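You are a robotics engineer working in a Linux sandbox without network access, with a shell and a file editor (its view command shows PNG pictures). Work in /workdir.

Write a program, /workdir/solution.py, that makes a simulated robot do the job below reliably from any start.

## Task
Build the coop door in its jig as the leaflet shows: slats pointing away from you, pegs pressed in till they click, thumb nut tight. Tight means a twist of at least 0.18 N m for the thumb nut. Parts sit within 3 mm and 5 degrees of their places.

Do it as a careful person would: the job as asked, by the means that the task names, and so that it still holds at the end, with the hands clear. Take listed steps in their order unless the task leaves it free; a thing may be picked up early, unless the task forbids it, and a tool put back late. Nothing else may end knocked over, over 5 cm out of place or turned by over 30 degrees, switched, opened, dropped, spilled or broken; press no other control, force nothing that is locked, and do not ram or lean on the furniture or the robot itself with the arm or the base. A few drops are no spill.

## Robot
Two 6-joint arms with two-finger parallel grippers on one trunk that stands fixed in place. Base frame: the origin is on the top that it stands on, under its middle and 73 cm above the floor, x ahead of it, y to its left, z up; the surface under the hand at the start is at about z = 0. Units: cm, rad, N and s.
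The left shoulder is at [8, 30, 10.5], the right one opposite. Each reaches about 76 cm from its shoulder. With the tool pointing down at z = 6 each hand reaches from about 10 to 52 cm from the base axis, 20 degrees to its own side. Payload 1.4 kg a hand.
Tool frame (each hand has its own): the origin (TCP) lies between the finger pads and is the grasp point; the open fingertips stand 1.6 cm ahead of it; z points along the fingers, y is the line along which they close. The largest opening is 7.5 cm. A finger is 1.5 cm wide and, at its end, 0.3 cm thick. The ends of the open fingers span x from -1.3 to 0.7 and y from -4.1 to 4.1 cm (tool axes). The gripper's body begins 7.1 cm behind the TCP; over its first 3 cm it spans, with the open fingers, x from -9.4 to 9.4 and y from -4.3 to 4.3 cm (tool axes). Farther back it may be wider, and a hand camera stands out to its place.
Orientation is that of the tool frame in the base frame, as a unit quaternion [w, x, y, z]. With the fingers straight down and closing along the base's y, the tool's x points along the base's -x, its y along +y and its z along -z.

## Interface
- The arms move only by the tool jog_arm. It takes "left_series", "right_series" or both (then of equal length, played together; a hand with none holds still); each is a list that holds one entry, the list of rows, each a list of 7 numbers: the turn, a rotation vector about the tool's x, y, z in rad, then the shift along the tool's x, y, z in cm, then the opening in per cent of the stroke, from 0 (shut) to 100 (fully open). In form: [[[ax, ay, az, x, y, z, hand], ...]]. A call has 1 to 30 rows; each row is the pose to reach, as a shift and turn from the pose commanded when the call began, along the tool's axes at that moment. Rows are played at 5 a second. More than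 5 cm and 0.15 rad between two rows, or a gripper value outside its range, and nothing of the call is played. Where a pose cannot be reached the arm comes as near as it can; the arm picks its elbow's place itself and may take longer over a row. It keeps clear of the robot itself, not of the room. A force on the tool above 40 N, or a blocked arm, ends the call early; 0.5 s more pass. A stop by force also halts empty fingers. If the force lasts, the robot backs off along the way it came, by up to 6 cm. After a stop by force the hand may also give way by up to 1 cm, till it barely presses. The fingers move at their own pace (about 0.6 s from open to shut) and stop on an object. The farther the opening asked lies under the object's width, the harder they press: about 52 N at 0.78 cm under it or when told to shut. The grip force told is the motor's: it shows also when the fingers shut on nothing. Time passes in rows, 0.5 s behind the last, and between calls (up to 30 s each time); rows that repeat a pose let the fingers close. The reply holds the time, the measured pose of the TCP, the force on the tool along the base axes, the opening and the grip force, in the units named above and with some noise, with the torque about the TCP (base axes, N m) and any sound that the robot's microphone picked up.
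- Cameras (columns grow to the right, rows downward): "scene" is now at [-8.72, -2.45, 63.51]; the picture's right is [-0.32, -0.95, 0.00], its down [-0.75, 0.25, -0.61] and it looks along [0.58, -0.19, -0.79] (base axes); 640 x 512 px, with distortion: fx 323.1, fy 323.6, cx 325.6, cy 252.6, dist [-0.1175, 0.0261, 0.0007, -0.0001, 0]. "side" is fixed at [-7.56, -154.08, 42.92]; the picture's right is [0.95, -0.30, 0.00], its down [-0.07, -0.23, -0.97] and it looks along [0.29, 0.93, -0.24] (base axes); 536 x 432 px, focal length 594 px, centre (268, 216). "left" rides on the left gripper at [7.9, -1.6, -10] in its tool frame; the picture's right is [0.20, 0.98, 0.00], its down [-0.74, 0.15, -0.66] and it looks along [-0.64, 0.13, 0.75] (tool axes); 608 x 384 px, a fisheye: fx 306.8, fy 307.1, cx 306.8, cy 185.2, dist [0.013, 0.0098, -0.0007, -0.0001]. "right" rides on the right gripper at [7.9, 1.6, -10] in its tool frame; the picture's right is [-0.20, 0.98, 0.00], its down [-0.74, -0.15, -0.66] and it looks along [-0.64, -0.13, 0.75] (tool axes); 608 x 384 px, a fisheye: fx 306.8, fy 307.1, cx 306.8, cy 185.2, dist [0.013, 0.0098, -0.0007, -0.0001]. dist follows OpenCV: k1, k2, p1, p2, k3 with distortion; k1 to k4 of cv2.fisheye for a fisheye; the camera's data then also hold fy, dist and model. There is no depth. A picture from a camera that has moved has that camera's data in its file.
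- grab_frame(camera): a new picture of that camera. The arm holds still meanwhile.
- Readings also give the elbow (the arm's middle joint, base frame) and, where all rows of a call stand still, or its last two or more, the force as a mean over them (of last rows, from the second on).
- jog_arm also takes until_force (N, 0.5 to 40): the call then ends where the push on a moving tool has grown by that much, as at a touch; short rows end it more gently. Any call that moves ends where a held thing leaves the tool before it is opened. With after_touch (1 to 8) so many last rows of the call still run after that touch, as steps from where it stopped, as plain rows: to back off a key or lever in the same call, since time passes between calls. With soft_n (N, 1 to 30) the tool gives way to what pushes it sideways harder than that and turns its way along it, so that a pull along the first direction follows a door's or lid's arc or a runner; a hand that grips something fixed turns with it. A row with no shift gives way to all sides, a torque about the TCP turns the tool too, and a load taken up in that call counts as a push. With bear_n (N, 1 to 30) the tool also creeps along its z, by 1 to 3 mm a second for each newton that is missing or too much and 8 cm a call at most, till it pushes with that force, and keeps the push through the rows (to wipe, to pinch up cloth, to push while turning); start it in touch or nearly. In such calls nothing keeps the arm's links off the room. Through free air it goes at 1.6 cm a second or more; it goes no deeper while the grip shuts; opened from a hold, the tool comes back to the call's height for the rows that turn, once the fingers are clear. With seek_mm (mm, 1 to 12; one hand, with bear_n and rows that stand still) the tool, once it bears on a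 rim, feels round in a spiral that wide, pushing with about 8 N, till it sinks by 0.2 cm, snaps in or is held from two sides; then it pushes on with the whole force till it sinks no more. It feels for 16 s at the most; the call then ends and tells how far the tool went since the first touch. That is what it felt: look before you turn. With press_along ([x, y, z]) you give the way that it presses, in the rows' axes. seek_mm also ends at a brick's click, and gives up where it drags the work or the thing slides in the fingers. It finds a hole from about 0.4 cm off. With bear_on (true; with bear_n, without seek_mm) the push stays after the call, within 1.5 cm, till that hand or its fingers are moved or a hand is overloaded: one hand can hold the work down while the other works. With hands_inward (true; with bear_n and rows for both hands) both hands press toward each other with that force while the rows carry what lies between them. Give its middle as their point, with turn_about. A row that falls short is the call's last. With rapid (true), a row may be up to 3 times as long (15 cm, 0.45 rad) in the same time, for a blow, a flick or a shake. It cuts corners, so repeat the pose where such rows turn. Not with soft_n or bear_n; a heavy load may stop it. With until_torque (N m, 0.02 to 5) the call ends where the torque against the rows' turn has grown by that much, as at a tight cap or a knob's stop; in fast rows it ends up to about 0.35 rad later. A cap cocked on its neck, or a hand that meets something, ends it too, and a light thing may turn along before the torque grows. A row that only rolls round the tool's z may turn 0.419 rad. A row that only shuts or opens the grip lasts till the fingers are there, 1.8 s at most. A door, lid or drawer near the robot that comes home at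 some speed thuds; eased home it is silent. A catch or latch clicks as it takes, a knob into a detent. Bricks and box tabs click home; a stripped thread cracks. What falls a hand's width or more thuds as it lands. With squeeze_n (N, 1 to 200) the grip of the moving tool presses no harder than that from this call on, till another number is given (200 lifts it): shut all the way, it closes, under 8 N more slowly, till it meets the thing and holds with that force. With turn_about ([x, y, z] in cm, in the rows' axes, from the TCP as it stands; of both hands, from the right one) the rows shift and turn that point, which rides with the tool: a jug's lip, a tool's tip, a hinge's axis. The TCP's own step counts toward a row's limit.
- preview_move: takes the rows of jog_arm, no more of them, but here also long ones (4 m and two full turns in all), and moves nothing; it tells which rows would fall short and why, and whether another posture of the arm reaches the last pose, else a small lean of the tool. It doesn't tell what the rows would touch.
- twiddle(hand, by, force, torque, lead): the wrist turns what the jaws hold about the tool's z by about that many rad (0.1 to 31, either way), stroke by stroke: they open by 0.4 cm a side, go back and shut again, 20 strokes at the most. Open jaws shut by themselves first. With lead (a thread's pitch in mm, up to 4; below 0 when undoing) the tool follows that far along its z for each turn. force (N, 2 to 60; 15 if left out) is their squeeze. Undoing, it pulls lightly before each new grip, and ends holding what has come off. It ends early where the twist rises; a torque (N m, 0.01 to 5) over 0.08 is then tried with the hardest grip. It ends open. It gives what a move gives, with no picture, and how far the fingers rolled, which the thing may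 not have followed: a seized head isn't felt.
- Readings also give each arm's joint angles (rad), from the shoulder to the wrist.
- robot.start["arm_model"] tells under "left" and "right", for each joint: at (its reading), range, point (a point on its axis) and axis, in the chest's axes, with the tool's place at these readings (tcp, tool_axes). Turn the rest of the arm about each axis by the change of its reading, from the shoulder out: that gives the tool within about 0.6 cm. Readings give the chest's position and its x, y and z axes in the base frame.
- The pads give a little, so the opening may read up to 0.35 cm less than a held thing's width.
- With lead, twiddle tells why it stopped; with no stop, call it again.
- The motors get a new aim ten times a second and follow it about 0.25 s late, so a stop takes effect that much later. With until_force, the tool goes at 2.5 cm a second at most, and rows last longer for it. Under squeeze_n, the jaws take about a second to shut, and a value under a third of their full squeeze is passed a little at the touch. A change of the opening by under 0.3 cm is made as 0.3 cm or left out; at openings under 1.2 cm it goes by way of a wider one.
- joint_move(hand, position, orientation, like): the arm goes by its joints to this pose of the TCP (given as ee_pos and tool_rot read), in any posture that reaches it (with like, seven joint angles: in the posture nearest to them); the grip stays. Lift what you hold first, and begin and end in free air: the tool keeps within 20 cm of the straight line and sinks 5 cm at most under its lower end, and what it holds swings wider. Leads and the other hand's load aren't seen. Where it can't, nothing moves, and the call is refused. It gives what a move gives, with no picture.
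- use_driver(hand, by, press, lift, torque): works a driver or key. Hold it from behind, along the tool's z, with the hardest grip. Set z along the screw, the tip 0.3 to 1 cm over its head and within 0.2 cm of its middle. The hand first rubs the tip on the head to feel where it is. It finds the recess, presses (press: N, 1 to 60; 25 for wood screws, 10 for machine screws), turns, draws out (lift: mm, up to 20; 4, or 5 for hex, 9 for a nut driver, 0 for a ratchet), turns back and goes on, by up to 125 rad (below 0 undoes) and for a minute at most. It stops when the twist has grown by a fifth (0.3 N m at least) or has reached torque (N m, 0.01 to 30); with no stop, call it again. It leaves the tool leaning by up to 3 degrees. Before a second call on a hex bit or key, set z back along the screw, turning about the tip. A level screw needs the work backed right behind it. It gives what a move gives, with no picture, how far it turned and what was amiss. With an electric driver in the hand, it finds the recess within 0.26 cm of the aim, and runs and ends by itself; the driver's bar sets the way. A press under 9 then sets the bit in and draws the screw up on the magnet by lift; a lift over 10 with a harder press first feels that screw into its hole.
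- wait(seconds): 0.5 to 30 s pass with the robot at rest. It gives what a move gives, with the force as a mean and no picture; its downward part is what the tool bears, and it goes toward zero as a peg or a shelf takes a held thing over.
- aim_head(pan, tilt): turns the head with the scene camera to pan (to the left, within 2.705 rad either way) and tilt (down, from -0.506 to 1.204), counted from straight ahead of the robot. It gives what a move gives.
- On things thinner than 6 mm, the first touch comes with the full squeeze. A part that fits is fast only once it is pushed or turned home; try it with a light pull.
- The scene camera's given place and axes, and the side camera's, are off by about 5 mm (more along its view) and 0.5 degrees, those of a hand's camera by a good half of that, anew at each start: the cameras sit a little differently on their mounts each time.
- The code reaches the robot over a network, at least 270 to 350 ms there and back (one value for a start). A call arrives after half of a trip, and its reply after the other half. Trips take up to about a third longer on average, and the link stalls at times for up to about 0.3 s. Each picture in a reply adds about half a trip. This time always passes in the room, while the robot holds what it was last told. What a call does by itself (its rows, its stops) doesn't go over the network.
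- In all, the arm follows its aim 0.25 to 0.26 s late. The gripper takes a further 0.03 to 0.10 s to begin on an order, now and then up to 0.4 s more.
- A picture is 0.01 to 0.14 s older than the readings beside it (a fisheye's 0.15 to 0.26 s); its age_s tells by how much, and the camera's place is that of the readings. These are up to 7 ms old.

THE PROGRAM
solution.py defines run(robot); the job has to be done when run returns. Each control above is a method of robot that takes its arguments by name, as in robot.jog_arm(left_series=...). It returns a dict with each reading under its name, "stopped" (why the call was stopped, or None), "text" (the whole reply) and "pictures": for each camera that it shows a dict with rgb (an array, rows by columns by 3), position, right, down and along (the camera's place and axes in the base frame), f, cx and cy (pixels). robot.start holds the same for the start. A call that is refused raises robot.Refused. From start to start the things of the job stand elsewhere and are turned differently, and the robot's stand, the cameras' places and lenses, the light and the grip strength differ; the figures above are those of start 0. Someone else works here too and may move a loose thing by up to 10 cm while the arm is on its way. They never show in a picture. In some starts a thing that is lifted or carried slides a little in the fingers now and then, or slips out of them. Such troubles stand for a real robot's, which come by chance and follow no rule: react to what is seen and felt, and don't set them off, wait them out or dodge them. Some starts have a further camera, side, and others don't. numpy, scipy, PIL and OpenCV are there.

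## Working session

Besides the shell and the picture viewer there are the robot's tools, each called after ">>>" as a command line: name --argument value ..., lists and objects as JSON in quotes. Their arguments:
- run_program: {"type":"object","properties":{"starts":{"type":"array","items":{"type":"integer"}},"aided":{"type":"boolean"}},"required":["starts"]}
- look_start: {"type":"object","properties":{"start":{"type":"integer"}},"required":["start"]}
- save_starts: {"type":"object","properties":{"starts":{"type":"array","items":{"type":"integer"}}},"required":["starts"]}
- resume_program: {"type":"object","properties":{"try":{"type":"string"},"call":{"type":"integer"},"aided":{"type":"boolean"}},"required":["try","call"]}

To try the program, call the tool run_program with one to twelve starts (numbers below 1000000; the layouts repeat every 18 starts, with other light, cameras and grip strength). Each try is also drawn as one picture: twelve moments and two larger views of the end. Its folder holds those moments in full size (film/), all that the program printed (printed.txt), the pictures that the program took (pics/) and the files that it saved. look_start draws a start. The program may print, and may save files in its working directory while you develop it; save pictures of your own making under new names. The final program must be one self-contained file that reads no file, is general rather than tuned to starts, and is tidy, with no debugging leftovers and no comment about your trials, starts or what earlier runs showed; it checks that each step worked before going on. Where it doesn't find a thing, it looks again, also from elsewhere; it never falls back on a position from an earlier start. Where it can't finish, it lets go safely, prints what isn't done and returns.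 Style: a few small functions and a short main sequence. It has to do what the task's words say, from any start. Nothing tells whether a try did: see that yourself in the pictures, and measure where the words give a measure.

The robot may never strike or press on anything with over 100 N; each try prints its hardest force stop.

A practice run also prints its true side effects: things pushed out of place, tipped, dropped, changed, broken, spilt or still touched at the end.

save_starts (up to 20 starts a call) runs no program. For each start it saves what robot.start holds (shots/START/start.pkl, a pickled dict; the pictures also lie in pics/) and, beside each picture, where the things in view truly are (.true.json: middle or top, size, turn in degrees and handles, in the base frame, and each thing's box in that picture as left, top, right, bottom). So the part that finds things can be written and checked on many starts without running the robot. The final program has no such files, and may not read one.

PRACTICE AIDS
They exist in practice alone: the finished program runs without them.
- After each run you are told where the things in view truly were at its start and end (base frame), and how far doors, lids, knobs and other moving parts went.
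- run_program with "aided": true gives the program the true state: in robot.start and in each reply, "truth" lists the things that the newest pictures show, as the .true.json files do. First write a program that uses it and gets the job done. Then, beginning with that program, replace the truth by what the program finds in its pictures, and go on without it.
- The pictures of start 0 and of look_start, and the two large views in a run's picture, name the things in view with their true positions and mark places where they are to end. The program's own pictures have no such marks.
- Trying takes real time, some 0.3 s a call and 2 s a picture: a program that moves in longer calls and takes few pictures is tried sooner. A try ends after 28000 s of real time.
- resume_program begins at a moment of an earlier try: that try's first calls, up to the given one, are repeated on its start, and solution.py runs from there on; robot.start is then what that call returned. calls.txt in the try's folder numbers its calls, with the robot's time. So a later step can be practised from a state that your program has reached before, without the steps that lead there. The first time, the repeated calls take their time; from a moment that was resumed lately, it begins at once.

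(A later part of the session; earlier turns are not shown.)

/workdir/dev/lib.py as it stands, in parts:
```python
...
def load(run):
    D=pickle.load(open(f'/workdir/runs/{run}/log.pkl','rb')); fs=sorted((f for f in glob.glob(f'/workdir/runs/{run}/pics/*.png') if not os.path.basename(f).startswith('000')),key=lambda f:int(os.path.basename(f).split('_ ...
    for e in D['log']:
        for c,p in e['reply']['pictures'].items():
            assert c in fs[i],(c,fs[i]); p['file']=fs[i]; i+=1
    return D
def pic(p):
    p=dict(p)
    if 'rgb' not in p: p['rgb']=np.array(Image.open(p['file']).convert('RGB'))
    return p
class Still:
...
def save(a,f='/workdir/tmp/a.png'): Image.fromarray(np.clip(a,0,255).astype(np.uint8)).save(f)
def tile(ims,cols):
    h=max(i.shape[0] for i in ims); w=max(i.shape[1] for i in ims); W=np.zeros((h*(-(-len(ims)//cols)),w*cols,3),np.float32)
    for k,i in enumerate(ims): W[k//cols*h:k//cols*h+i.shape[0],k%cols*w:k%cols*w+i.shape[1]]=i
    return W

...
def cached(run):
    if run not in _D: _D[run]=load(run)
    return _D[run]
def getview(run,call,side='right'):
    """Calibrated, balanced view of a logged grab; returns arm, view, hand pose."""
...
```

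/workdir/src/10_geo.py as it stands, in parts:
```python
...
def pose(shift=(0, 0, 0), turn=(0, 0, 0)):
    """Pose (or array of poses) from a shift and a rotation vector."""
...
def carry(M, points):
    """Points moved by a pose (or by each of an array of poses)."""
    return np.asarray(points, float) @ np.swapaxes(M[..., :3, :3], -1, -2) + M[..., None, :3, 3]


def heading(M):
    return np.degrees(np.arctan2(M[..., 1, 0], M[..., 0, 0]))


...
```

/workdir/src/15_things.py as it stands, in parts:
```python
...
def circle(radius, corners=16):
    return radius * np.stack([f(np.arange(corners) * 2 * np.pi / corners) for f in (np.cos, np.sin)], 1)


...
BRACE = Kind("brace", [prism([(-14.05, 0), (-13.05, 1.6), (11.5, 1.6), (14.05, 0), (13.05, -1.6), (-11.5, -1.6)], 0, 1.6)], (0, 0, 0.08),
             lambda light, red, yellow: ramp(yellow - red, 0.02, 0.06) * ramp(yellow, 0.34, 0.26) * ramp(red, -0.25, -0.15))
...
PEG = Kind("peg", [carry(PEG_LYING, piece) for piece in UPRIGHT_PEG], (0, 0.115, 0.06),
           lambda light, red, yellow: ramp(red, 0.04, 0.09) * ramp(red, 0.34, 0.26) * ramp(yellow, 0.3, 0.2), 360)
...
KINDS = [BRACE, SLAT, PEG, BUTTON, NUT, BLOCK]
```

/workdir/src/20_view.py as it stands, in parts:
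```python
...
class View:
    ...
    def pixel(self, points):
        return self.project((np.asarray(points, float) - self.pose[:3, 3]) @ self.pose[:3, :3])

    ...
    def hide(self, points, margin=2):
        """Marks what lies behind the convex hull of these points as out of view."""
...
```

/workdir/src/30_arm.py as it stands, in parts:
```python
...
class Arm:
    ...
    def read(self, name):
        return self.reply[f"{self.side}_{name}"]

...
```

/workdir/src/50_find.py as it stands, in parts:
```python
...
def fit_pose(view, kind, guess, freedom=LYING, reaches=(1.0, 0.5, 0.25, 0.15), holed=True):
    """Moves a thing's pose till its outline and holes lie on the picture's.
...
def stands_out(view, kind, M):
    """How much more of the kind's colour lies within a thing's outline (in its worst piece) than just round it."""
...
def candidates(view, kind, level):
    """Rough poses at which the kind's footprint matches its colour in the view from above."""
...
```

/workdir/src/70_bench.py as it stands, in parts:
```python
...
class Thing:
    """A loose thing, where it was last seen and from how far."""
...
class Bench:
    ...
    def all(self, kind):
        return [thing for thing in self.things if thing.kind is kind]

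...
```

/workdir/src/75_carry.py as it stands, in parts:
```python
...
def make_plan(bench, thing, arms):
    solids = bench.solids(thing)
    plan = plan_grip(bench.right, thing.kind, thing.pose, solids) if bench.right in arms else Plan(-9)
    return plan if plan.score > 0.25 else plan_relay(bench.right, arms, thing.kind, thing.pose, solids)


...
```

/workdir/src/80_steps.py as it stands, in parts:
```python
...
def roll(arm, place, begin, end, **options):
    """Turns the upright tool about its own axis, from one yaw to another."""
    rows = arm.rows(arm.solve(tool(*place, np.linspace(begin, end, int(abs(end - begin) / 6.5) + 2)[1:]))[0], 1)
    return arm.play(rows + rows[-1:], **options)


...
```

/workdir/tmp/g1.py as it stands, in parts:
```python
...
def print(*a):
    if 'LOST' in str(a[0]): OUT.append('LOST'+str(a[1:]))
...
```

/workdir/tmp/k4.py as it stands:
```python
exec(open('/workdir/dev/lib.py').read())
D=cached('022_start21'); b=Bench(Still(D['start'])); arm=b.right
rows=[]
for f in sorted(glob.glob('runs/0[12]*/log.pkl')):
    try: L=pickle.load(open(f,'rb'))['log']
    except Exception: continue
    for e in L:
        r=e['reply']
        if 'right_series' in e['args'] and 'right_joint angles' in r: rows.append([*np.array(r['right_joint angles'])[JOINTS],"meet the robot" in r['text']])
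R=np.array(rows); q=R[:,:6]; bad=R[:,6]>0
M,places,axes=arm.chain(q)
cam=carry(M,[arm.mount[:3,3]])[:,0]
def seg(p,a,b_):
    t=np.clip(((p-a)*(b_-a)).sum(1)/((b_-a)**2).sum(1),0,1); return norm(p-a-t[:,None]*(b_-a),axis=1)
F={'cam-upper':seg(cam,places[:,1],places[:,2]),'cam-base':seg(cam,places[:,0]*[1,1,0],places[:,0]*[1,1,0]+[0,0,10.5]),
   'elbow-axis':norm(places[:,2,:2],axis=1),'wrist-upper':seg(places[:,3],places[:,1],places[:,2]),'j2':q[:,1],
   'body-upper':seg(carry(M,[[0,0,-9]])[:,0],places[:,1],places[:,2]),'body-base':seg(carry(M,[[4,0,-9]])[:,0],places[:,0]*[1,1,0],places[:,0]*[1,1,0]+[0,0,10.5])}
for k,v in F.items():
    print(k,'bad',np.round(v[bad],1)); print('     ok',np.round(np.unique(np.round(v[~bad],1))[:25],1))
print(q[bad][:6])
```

```bash
cd /workdir && cat >> tmp/k4.py <<'E'
print('----')
ax=axes[:,1]; rad=np.c_[ax[:,1],-ax[:,0],0*ax[:,0]]; rad*=np.sign(((places[:,3]-arm.base)*rad).sum(1))[:,None]
def loc(p): d=p-arm.base*[1,1,0]; return np.c_[(d*rad).sum(1),(d*ax).sum(1),d[:,2]]
C=loc(cam); G=loc(carry(M,[[-9.4,0,-6]])[:,0])
for i in np.nonzero(bad)[0][[0,1,4,6,9,12,13,16,25]]: print('BAD',q[i],C[i],G[i],places[i,2])
seen=[]
for i in np.argsort(F['cam-base']):
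    if not bad[i] and all(np.abs(q[i]-q[j]).max()>0.15 for j in seen):
        seen.append(i); print('ok ',q[i],C[i],G[i],places[i,2])
        if len(seen)>16: break
print(arm.limits)
E
OMP_NUM_THREADS=1 python3 tmp/k4.py | sed -n '/----/,$p'
```

```text
----
BAD [ 1.33 -0.24  2.31  1.3   1.71 -0.74] [ 7.24 -7.94 19.55] [19.52  1.88 11.07] [  4.98 -34.25  36.12]
BAD [-1.2  -0.66  2.66  0.64  0.99 -0.8 ] [10.36 -2.85  7.04] [20.63  8.82 15.85] [  0.83 -16.82  31.38]
BAD [-1.21 -0.64  2.65  0.64  0.98 -0.82] [10.61 -2.94  6.99] [20.58  8.97 15.82] [  1.09 -17.03  31.61]
BAD [-1.41 -0.69  2.68  0.52  1.18 -0.53] [ 9.72 -1.94  7.27] [23.03  6.42 15.76] [  3.61 -15.35  30.84]
BAD [-1.4  -0.68  2.68  0.51  1.18 -0.53] [ 9.9  -1.96  7.24] [23.21  6.41 15.73] [  3.53 -15.57  31.01]
BAD [-1.75 -0.39  2.39  1.11  1.6   0.99] [11.68 10.98 15.87] [19.98 -4.46 12.45] [  7.47 -21.98  34.87]
BAD [-0.88 -0.62  2.67  0.54  1.05 -0.78] [11.41 -3.23  6.47] [21.86  8.36 15.17] [ -2.56 -19.62  31.91]
BAD [-0.86 -0.62  2.68  0.53  1.06 -0.76] [11.35 -3.21  6.36] [22.09  8.18 14.96] [ -2.67 -19.82  31.97]
BAD [ 1.55 -0.14  1.93  1.26  2.28  1.6 ] [27.41  5.11 17.16] [ 24.47 -10.69  24.96] [  5.98 -31.76  36.63]
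ok  [ 0.81 -0.35  2.55  0.95  1.54 -0.67] [ 5.53 -6.23 11.72] [20.04  3.39  7.7 ] [  1.18 -35.04  35.32]
ok  [-0.74 -0.53  2.61  0.93  1.45 -0.87] [ 5.69 -7.5  10.58] [18.39  5.02  9.46] [ -2.25 -22.37  33.34]
ok  [ 0.8  -0.39  2.44  1.1   1.55 -0.68] [ 5.63 -6.27 14.94] [20.11  3.39 10.95] [  0.34 -35.83  34.87]
ok  [-1.41 -0.7   2.66  0.56  1.18 -0.53] [ 9.62 -1.96  7.99] [22.94  6.41 16.47] [  3.52 -15.12  30.64]
ok  [-0.73 -0.55  2.49  1.08  1.47 -0.84] [ 5.6  -7.4  14.07] [18.59  4.78 12.7 ] [ -2.78 -22.11  33.  ]
ok  [-1.2  -0.66  2.63  0.67  0.99 -0.8 ] [10.27 -2.87  7.64] [20.63  8.78 16.37] [  0.79 -16.72  31.3 ]
ok  [-0.93 -0.43  2.56  0.89  1.46 -0.88] [ 7.76 -7.63 10.81] [20.35  5.    9.68] [  0.6  -22.75  34.48]
ok  [-1.46 -0.19  2.43  0.89  1.59  0.35] [ 9.28  5.66 11.8 ] [25.06 -1.9   8.17] [  5.69 -26.97  36.41]
ok  [-0.47 -0.07  2.33  1.1   1.7  -0.47] [ 8.58 -4.87 15.44] [23.3   0.86  7.08] [  6.26 -30.12  36.84]
ok  [ 1.12 -0.27  2.45  0.69  1.47 -0.43] [10.66 -2.95  9.88] [27.44  3.14 10.69] [  3.86 -34.47  35.96]
ok  [ 1.12 -0.31  2.35  0.86  1.48 -0.45] [10.53 -3.17 13.34] [27.23  3.16 13.97] [  3.32 -35.53  35.61]
ok  [-0.93 -0.47  2.44  1.05  1.47 -0.86] [ 7.59 -7.6  14.39] [20.36  4.81 12.99] [  0.07 -22.11  34.08]
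ok  [-1.56 -0.3   2.49  0.92  1.6   0.55] [ 8.42  7.61 11.95] [22.44 -2.93  8.56] [  5.94 -24.23  35.73]
ok  [-0.85 -0.64  2.63  0.6   1.08 -0.74] [11.11 -3.2   7.82] [22.12  8.02 16.31] [ -3.11 -19.56  31.61]
ok  [-0.58 -0.35  2.52  0.99  1.57 -0.91] [ 7.39 -8.7  12.61] [19.26  3.94  8.31] [  0.04 -26.09  35.27]
ok  [-1.62  0.09  2.28  1.09  1.54  0.2 ] [10.31  4.33 13.96] [24.72 -0.64  4.64] [  5.78 -34.43  36.78]
ok  [-1.46 -0.25  2.32  1.05  1.59  0.34] [ 9.13  5.51 15.42] [24.98 -1.89 11.73] [  5.53 -25.58  36.1 ]
[[-2.58 -1.54  0.03 -1.54  0.03 -2.06]
 [ 3.02  2.06  3.05  1.54  3.11  2.06]]
```

```bash
cd /workdir && python3 tmp/s2.py . 022_start28 | cut -c1-400; cat > tmp/k5.py <<'E'
exec(open('/workdir/dev/lib.py').read())
def benchat(run,call=None):
    D=cached(run); S=D['extra']['states']; st=S[call or max(S)]
    b=Bench(Still(D['start'])); b.frame=st['frame']; b.fixed+=st['fixed'][5:]; b.things=[Thing(KINDS[k],M,d) for k,M,d in st['things']]
    for a,s in zip(b.arms,st['arms']): a.__dict__.update(s)
    return b
def show(b):
    for t in b.things: print('  ',t.kind.name,t.pose[:3,3],round(heading(t.pose)))
if __name__=='__main__':
    for run in sys.argv[1:]:
        print(run,list(cached(run)['extra']['states'])); show(benchat(run))
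E
python3 tmp/k5.py 022_start28 022_start24 022_start25 022_start32; for s in 24 25 32; do python3 tmp/s2.py 'peg 8' 022_start$s; done
```

```text
28 0 survey:
28 79 brace: T91(38,-43,z0.1,w3.1) H(0.98,p0,-0.18,0.09) g0.07 g0.05 g0.84 LOST99fit_brace T110(13,-3,z-0.0,w3.1) H(0.87,p0,-0.10,0.11) g0.05 g-0.03 g0.77 LOST120fit_brace T131(13,-3,z-0.1,w3.1) H(0.95,p0,0.12,0.13) g0.09 g0.17 g0.88 LOST141fit_brace T152(13,-3,z0.0,w3.1) H(0.96,p0,-0.15,0.14) g0.08 g-0.02 g0.88 LOST162fit_brace T173(13,-3,z-0.0,w3.1) H(0.83,p0,0.07,0.12) g0.17 g0.08 g0.75 LOST183
28 204 slat 1: T216(36,6,z-0.0,w4.7) H(1.00,p-0,-0.11,-0.05) H(0.92,p4,-0.14,-0.40) g0.18 g0.24 g0.10 I(0.88 y0.1 -0.06 -0.08 0.00)
28 232 slat 2: T239(38,14,z-0.3,w4.7) H(1.00,p-0,-1.78,0.00) LOST242pick T249(36,14,z0.1,w4.7) H(1.00,p0,0.11,-0.13) H(0.98,p0,0.10,-0.13) g0.09 g0.26 g0.14 I(0.88 y0.1 0.05 -0.08 0.00)
28 266 slat 3: TROUBLE
022_start28 [79, 204, 232, 266]
   peg [ 30.85 -67.58   0.  ] -148
   turn button [ 13.4  -40.39   0.  ] 58
   thumb nut [ 24.83 -73.88   0.  ] 2
   peg [ 44.32 -50.31   0.  ] 75
   slat [33.42 23.09  0.  ] -1
   slat [47.2  34.32  0.  ] 171
   peg [ 47.31 -38.07   0.  ] 125
   peg block [ 28.08 -57.6    0.  ] 90
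   peg [ 36.2  -50.57   0.  ] -13
   peg [ 37.23 -62.47   0.  ] -46
   peg [ 19.77 -56.32   0.  ] 102
   peg [ 14.43 -55.71   0.  ] 63
   brace [13.1  -3.55  0.  ] 90
022_start24 [79, 184, 228, 264, 300, 321, 349, 385, 425, 484, 520, 559, 598, 630, 656, 778]
   peg block [ 27.45 -57.26   0.  ] 90
   peg [ 42.61 -38.25   0.  ] 173
022_start25 [79, 126, 148, 196, 232, 277, 313, 352, 400, 456, 492, 530, 577, 645, 672, 771]
   peg block [ 29.17 -56.85   0.  ] 92
022_start32 [79, 100, 122, 154, 191, 227, 259, 287, 316, 362, 401, 437, 474]
   peg block [ 33.25 -63.87   0.  ] 85
   thumb nut [ 52.49 -59.31   0.  ] 18
   peg [ 28.08 -64.84   0.  ] -92
   turn button [ 23.13 -45.41   0.  ] 104
24 598 peg 8: LOST604pick LOST609pick LOST614pick LOST619pick LOST624pick LOST629pick TROUBLE
25 577 peg 8: TROUBLE
32 474 peg 8: LOST480pick LOST485pick LOST490pick STOP494 LOST495pick LOST500pick LOST505pick TROUBLE
```

```bash
cd /workdir && cat > tmp/k6.py <<'E'
exec(open('/workdir/tmp/k5.py').read().split("if __name__")[0])
for run,call,rng in (('022_start24',598,range(598,606)),('022_start32',474,range(474,496))):
    b=benchat(run,call); D=cached(run)
    for i in rng:
        e=D['log'][i]; r=e['reply']; print(i+1,e['name'],r.get('stopped'),r.get('right_ee_pos'),r.get('right_gripper_width'),r.get('right_wrist_force'))
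    t=b.all(PEG)[0]; p=make_plan(b,t,[b.right]); print(t.pose[:3,3],heading(t.pose),'score',p.score,p.opening,(t.pose@p.grip)[:3],None if p.spot is None else p.spot[:3,3])
E
OMP_NUM_THREADS=1 python3 tmp/k6.py; python3 - <<'E'
exec(open('/workdir/dev/lib.py').read())
ims=[]
for run,a,b in (('022_start24',599,606),('022_start32',475,482),('022_start25',578,640)):
    D=load(run)
    for i,e in enumerate(D['log'],1):
        if a<=i<=b and 'right' in e['reply']['pictures']:
            im=np.ascontiguousarray(pic(e['reply']['pictures']['right'])['rgb']); cv2.putText(im,run[-2:]+' '+str(i),(5,25),0,0.9,(255,0,255),2); ims.append(im)
save(tile(ims[:6],3))
E
```

```text
599 jog_arm None [46.0, -38.84, 10.09] 7.5 [8.7, -0.8, 2.6]
600 jog_arm None [46.04, -38.79, 10.23] 7.5 [-0.6, -0.6, 0.1]
601 grab_frame None None None None
602 jog_arm None [44.3, -38.85, 5.13] 2.18 [9.3, -0.9, 0.5]
603 jog_arm None [44.32, -38.75, 2.59] 2.18 [3.9, -0.8, 15.4]
604 jog_arm None [45.01, -38.85, 4.8] 2.18 [-6.7, 0.5, -2.1]
605 jog_arm None [46.24, -38.69, 9.71] 7.46 [0.9, -1.0, 1.1]
606 grab_frame None None None None
[ 42.68 -38.29   0.  ] 173.30447042403534 score -0.2867688779217349 2.2 [[ -0.99   0.12   0.    44.09]
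 [  0.12   0.99  -0.   -38.45]
 [ -0.     0.    -1.     1.65]] [ 40.78 -42.65   0.  ]
475 jog_arm None [30.95, -63.21, 10.62] 7.47 [-5.2, 7.2, -2.8]
476 jog_arm None [26.0, -68.15, 6.66] 7.47 [2.0, -4.5, 1.8]
477 grab_frame None None None None
478 jog_arm None [26.91, -63.14, 5.52] 2.18 [4.0, -6.6, 0.4]
479 jog_arm None [26.81, -62.9, 3.52] 2.16 [-3.5, -1.5, 25.3]
480 jog_arm None [26.85, -64.02, 4.86] 2.18 [-1.8, 1.9, 0.2]
481 jog_arm None [25.94, -68.51, 5.78] 7.45 [4.3, -9.3, 0.9]
482 grab_frame None None None None
483 jog_arm None [26.58, -63.57, 5.28] 2.23 [3.9, -5.7, 0.3]
484 jog_arm None [26.49, -63.4, 3.27] 2.21 [-3.2, -1.1, 28.1]
485 jog_arm None [27.07, -64.03, 4.5] 2.23 [-3.7, 5.6, -1.7]
486 jog_arm None [26.28, -68.6, 5.85] 7.45 [-0.2, 1.9, -1.6]
487 grab_frame None None None None
488 jog_arm None [26.74, -63.54, 5.37] 2.24 [2.9, -5.2, 0.8]
489 jog_arm None [26.6, -63.25, 3.32] 2.22 [-4.4, -0.9, 28.1]
490 jog_arm None [27.05, -64.06, 4.48] 2.24 [-3.8, 7.2, -1.4]
491 jog_arm None [26.07, -68.57, 5.52] 7.5 [0.0, 1.4, -2.0]
492 grab_frame None None None None
493 jog_arm None [26.57, -63.81, 5.37] 2.16 [2.5, -3.8, 2.1]
494 jog_arm stopped in row 4 (right hand): the force on the tool passed its limit at 40 N (the readings are from after the stop); the commanded pose is now the measured one [26.68, -63.71, 4.07] 2.16 [0.2, -0.5, 3.2]
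495 jog_arm None [26.55, -63.66, 5.23] 2.16 [-0.1, -0.9, -2.8]
496 jog_arm None [26.03, -68.45, 6.87] 7.5 [-2.6, 8.6, -2.5]
[ 28.08 -64.84   0.  ] -92.03583307972751 score -0.6483933654284038 2.2 [[  0.04   1.    -0.    28.12]
 [  1.    -0.04  -0.   -63.72]
 [ -0.     0.    -1.     1.65]] [ 24.51 -62.05   0.  ]
```

View /workdir/tmp/a.png

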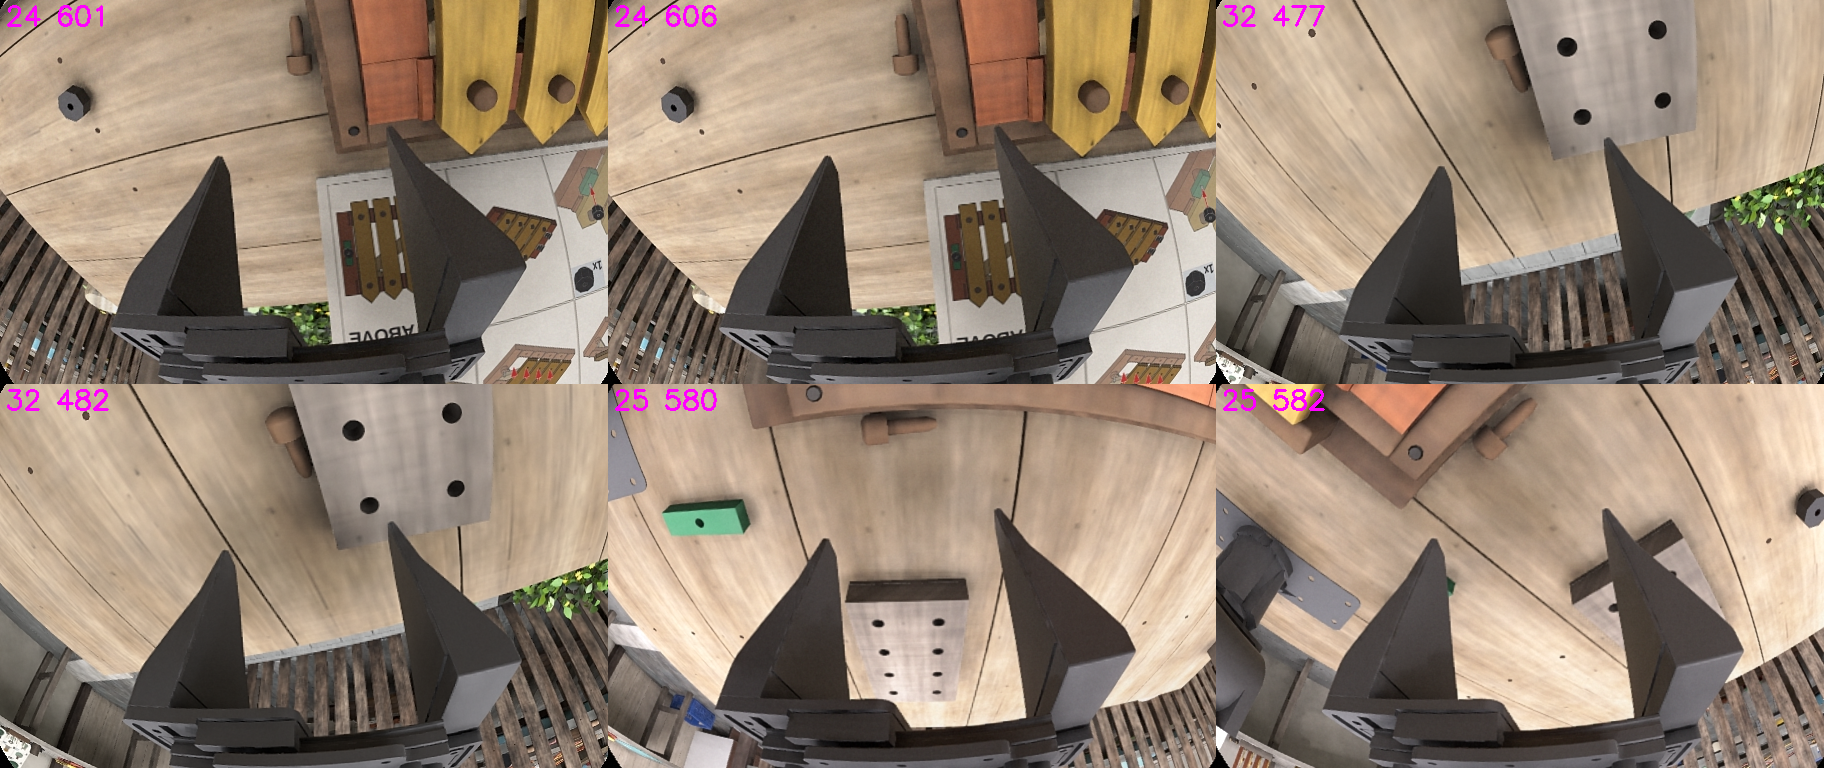

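```bash
cd /workdir && cat > tmp/k7.py <<'E'
exec(open('/workdir/dev/lib.py').read())
ims=[]
for run,c in (('022_start25',580),('022_start25',582),('022_start24',601),('022_start24',47)):
    arm,view,hand=getview(run,c); im=view.rgb.copy()
    for M,corners in view.fixed: view.hide(carry(M,corners))
    for g in candidates(view,PEG,0):
        M,shown,agreed=fit_pose(view,PEG,g); print(run,c,g[:2,3],M[:2,3],'shown %.2f agreed %.2f stands %.2f'%(shown,agreed,stands_out(view,PEG,M)))
    im=cv2.resize(im,None,fx=2,fy=2,interpolation=cv2.INTER_CUBIC)
    for z,xs,ys,col in ((0,(-16.7,13.8),(-18.3,18.3),(255,0,255)),(1.2,(-16.7,13.8),(-18.3,18.3),(0,0,255)),(2.4,(-12.6,12.6),(-17.1,17.1),(0,255,0))):
        P=np.array([[xs[0],ys[0]],[xs[1],ys[0]],[xs[1],ys[1]],[xs[0],ys[1]]])
        for a,b in zip(P,np.roll(P,-1,0)):
            for u,v in view.pixel(carry(view.frame,np.c_[np.linspace(a,b,80),np.full(80,z)])): cv2.circle(im,(int(2*u+0.5),int(2*v+0.5)),1,col,-1)
    ims.append(im[:420,300:1200])
save(tile(ims,2))
E
OMP_NUM_THREADS=1 python3 tmp/k7.py
```

```text
022_start24 601 [ 42.54 -38.18] [ 42.66 -38.23] shown 0.83 agreed 1.00 stands 0.91
022_start24 47 [ 39.8 -70.8] [ 39.78 -71.11] shown 1.00 agreed 1.00 stands 0.71
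022_start24 47 [ 37.  -63.2] [ 36.9  -62.86] shown 1.00 agreed 1.00 stands 0.71
022_start24 47 [ 33.6 -74.4] [ 33.79 -75.06] shown 1.00 agreed 1.00 stands 0.77
022_start24 47 [ 53.6 -45.8] [ 54.88 -45.95] shown 1.00 agreed 0.58 stands 0.36
022_start24 47 [ 33.  -44.8] [ 33.43 -44.66] shown 0.54 agreed 0.97 stands 0.90
022_start24 47 [ 51.  -46.2] [ 50.72 -46.5 ] shown 1.00 agreed 0.62 stands 0.41
022_start24 47 [ 47.  -46.8] [ 46.6  -47.01] shown 1.00 agreed 0.49 stands 0.38
022_start24 47 [ 42.8 -47.4] [ 42.74 -47.56] shown 1.00 agreed 0.43 stands 0.38
022_start24 47 [ 57.6 -45.4] [ 56.97 -45.72] shown 1.00 agreed 0.66 stands 0.29
022_start24 47 [ 42.8 -38.2] [ 42.6  -38.25] shown 0.48 agreed 1.00 stands 0.85
022_start24 47 [ 35.  -75.4] [ 35.11 -75.53] shown 1.00 agreed 0.95 stands 0.62
022_start24 47 [ 62.4 -44.8] [ 62.81 -44.98] shown 1.00 agreed 0.69 stands 0.32
```

View /workdir/tmp/a.png

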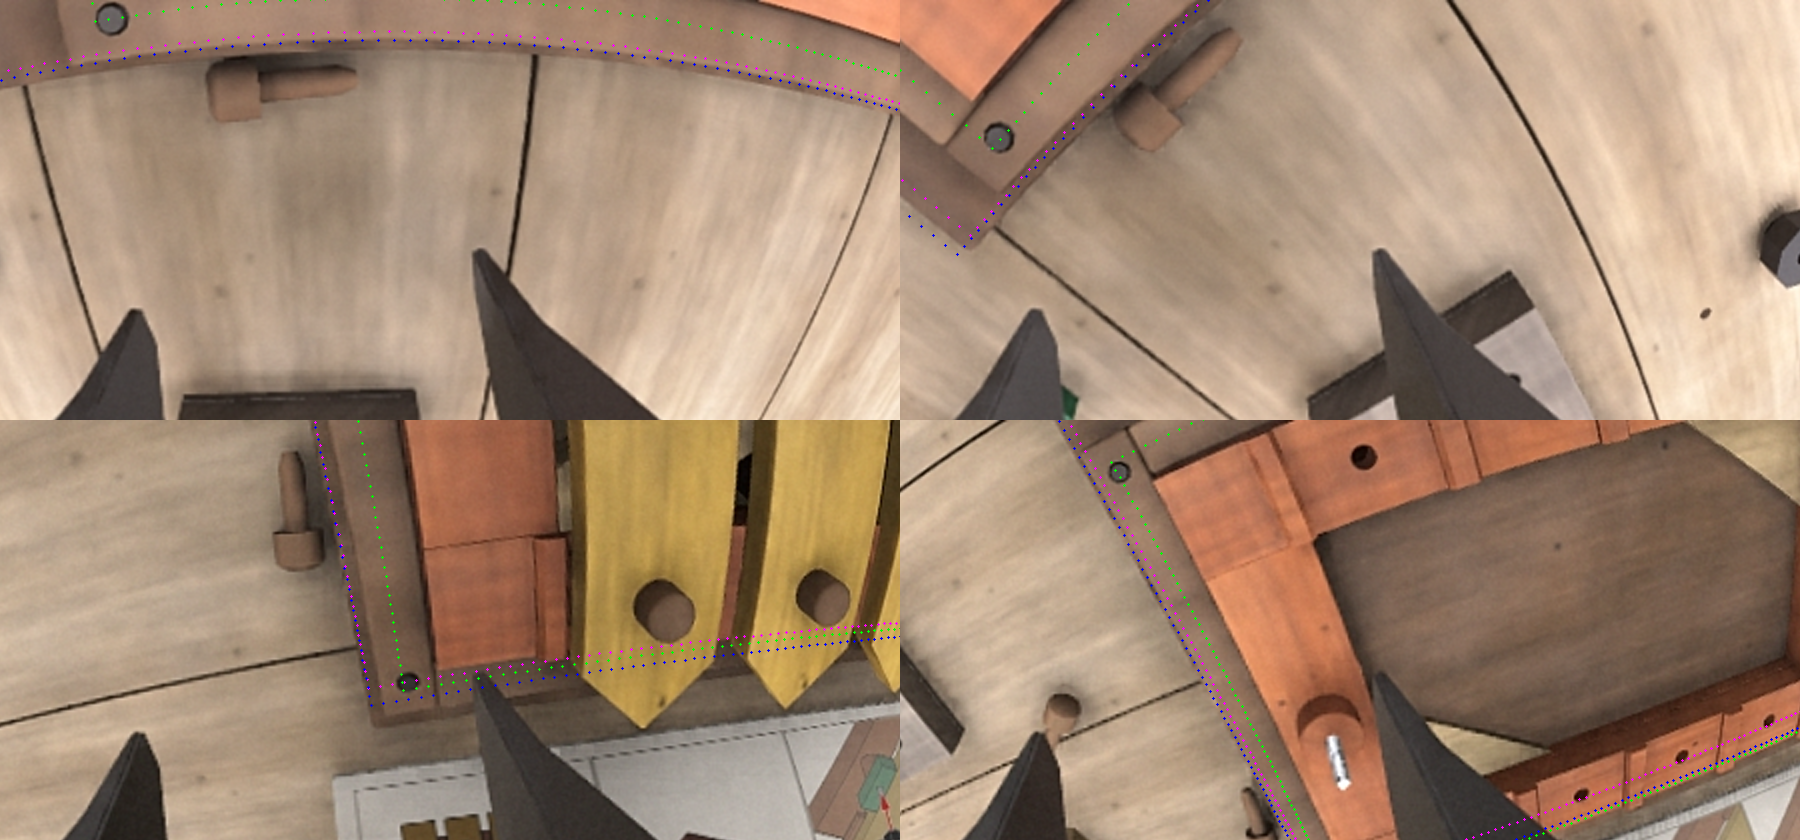

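```bash
cd /workdir && cat > tmp/k8.py <<'E'
exec(open('/workdir/dev/lib.py').read())
ims=[]
for run,c in (('022_start25',580),('022_start25',582),('022_start25',584)):
    arm,view,hand=getview(run,c); im=view.rgb.copy()
    for M,corners in view.fixed: view.hide(carry(M,corners))
    L=PEG.likeness(*np.moveaxis(view.tones,-1,0))
    ims+= [im, np.dstack([L*255,L*255,(1-view.clear)*200])]
    print(arm.tone,view.tones[45,270],view.tones[42,310],view.tones[100,300])
save(tile(ims,2))
E
OMP_NUM_THREADS=1 python3 tmp/k8.py
```

```text
[0.   0.13 0.14] [-0.6   0.12  0.05] [-0.53  0.13  0.07] [-0.37  0.01  0.03]
[0.   0.13 0.14] [-1.31  0.09 -0.  ] [-0.38  0.01  0.02] [-0.29  0.02  0.04]
[0.   0.13 0.14] [-0.31  0.01  0.01] [-1.37  0.02 -0.  ] [-0.17  0.01 -0.  ]
```

View /workdir/tmp/a.png

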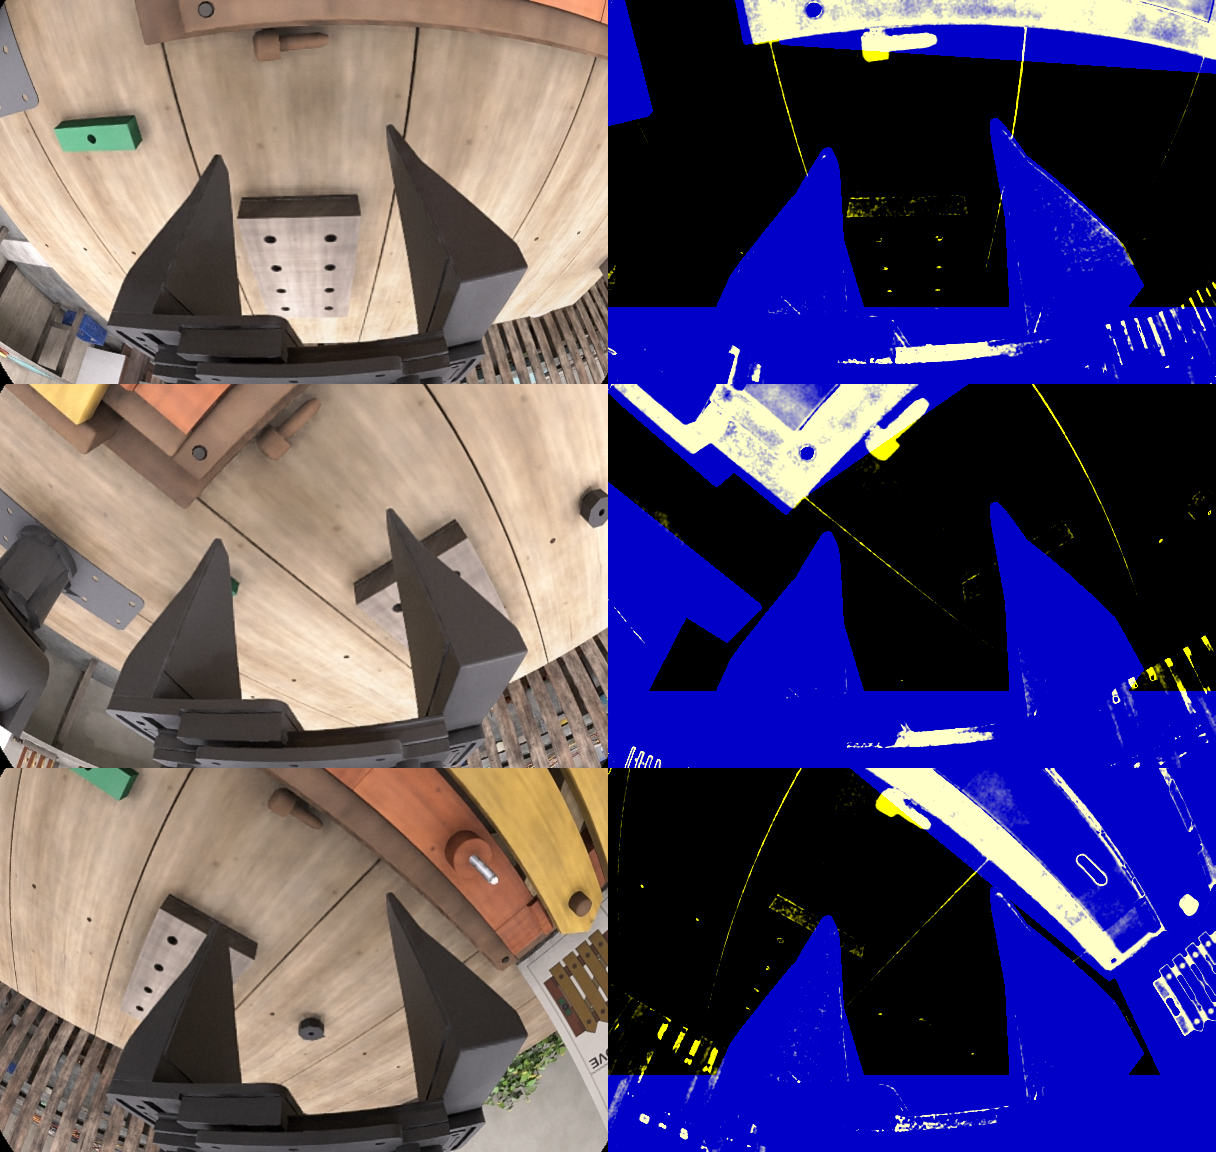

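```bash
cd /workdir && for s in 26 35 20; do sed -n '/STEP survey/,/STEP slat 1/p' runs/022_start$s/out.txt | cut -c1-150 | grep -v calib | head -24; done; python3 - <<'E'
import pickle
for s in (26,35):
    D=pickle.load(open(f'/workdir/runs/022_start{s}/log.pkl','rb')); last=None
    for i,e in enumerate([dict(reply=D['start'])]+D['log']):
        for t in e['reply'].get('truth') or []:
            if 'brace' in t['name'] and t['centre']!=last: last=t['centre']; print(s,i,t['centre'],t['yaw'],t.get('tilt'))
E
```

```text
[0] STEP survey
[78] frame [ 36.88 -18.12] ['race', 'slat', 'slat', 'slat', 'slat', 'tton', 'peg', 'lock', 'peg', 'peg', 'peg', 'peg', 'peg', 'peg', 'peg', ' nut']
[79] survey []
[79] STEP brace
[94] TROUBLE brace the brace is out of reach
[95] brace []
[95] STEP slat 1
[0] STEP survey
[78] frame [ 37.12 -18.12] ['race', 'slat', 'slat', 'slat', 'slat', 'tton', 'lock', 'peg', 'peg', 'peg', ' nut', 'peg', 'peg', 'peg', 'peg', 'peg', 'p
[79] survey []
[79] STEP brace
[86]    take brace [ 54.87 -50.48   0.  ] 132 off [ 0.11 -0.08  0.21] width 3.08
[87]    hold brace shown 0.48 agreed 0.40 [ 0.   -0.08  0.29 -0.03 -0.05  0.08]
[89]    LOST ['    held = pick(bench, thing, plan)', '  File "solution.py", line 1120, in pick']
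[96]    take brace [ 54.97 -50.29   0.  ] 132 off [-0.18  0.03 -0.03] width 3.12
[97]    hold brace shown 0.47 agreed 0.28 [ 0.   -0.03 -0.34  0.   -0.03  0.05]
[99]    LOST ['    held = pick(bench, thing, plan)', '  File "solution.py", line 1120, in pick']
[105]    take brace [ 55.02 -50.3    0.  ] 132 off [-0.1   0.11 -0.13] width 3.12
[106]    hold brace shown 0.46 agreed 0.28 [-0.   -0.02 -0.14 -0.04 -0.02  0.05]
[108]    LOST ['    held = pick(bench, thing, plan)', '  File "solution.py", line 1120, in pick']
[115]    LOST ['    held = pick(bench, thing, plan)', '  File "solution.py", line 1114, in pick']
[121]    take brace [ 55.09 -50.31   0.  ] 132 off [ 0.04 -0.04  0.09] width 3.12
[122]    hold brace shown 0.46 agreed 0.28 [ 0.   -0.15 -0.06  0.79 -0.01  0.17]
[124]    LOST ['    held = pick(bench, thing, plan)', '  File "solution.py", line 1120, in pick']
[130]    take brace [ 55.06 -50.47   0.  ] 132 off [ 0.13 -0.02  0.23] width 3.08
[131]    hold brace shown 0.45 agreed 0.40 [-0.   -0.06  0.21  0.23 -0.06  0.04]
[133]    LOST ['    held = pick(bench, thing, plan)', '  File "solution.py", line 1120, in pick']
[133] TROUBLE brace it keeps going wrong
[134] brace []
[134] STEP slat 1
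[0] STEP survey
[78] frame [ 38.12 -18.88] ['race', 'slat', 'slat', 'slat', 'slat', 'peg', 'lock', 'peg', ' nut', 'tton', 'peg', 'peg', 'peg', 'peg', 'peg', 'peg']
[79] survey []
[79] STEP brace
[86]    take brace [ 47.5  -43.37   0.  ] 2 off [ 0.08 -0.13  0.03] width 3.12
[87]    hold brace shown 0.43 agreed 0.53 [ 0.    0.04 -0.05 -0.52  0.06  0.08]
[89]   [89] jog_arm stopped: stopped in row 11 (right hand): the held thing left the tool; the commanded pose is now the measured one
[89]    LOST ['           ~~~~~~~~~^^^^^^^^^^^^^^^^^^^^^^^^^^^^^^^^^^^^^^^^^^^^^^^^^^^^^^^^', '  File "solution.py", line 363, in play']
[89] TROUBLE brace the brace is out of reach
[90] brace []
[90] STEP slat 1
26 0 [50.1, -59.2, 0.8] -89.0 0
26 81 [56.3, -63.3, 0.8] -89.0 0
35 0 [54.7, -51.4, 0.8] -48.0 0
35 86 [54.7, -51.3, 0.8] -48.0 0
35 96 [54.8, -51.3, 0.8] -48.0 0
35 121 [54.9, -51.3, 1.0] -48.0 0
35 123 [54.9, -51.4, 0.8] -48.0 0
35 130 [54.9, -51.3, 0.8] -48.0 0
```

```bash
cd /workdir && cat > tmp/k8.py <<'E'
exec(open('/workdir/dev/lib.py').read())
ims=[]
for run,c in (('022_start35',97),('022_start25',95),('022_start20',87)):
    arm,view,hand=getview(run,c); im=view.rgb.copy()
    L=BRACE.likeness(*np.moveaxis(view.tones,-1,0))
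    ims+= [im, np.dstack([L*255,L*255,(1-view.clear)*200])]
    print(arm.tone,view.tones[100,310],view.tones[60,310],view.tones[100,230])
save(tile(ims,2))
E
OMP_NUM_THREADS=1 python3 tmp/k8.py
```

```text
[0.   0.18 0.19] [-0.22  0.02  0.11] [-0.03  0.02  0.09] [-0.25  0.03  0.14]
[0.   0.13 0.14] [-0.16  0.02  0.09] [-0.06  0.02  0.09] [-0.31  0.    0.01]
[0.   0.2  0.24] [-0.16  0.04  0.09] [0.   0.01 0.1 ] [-0.13  0.01 -0.01]
```

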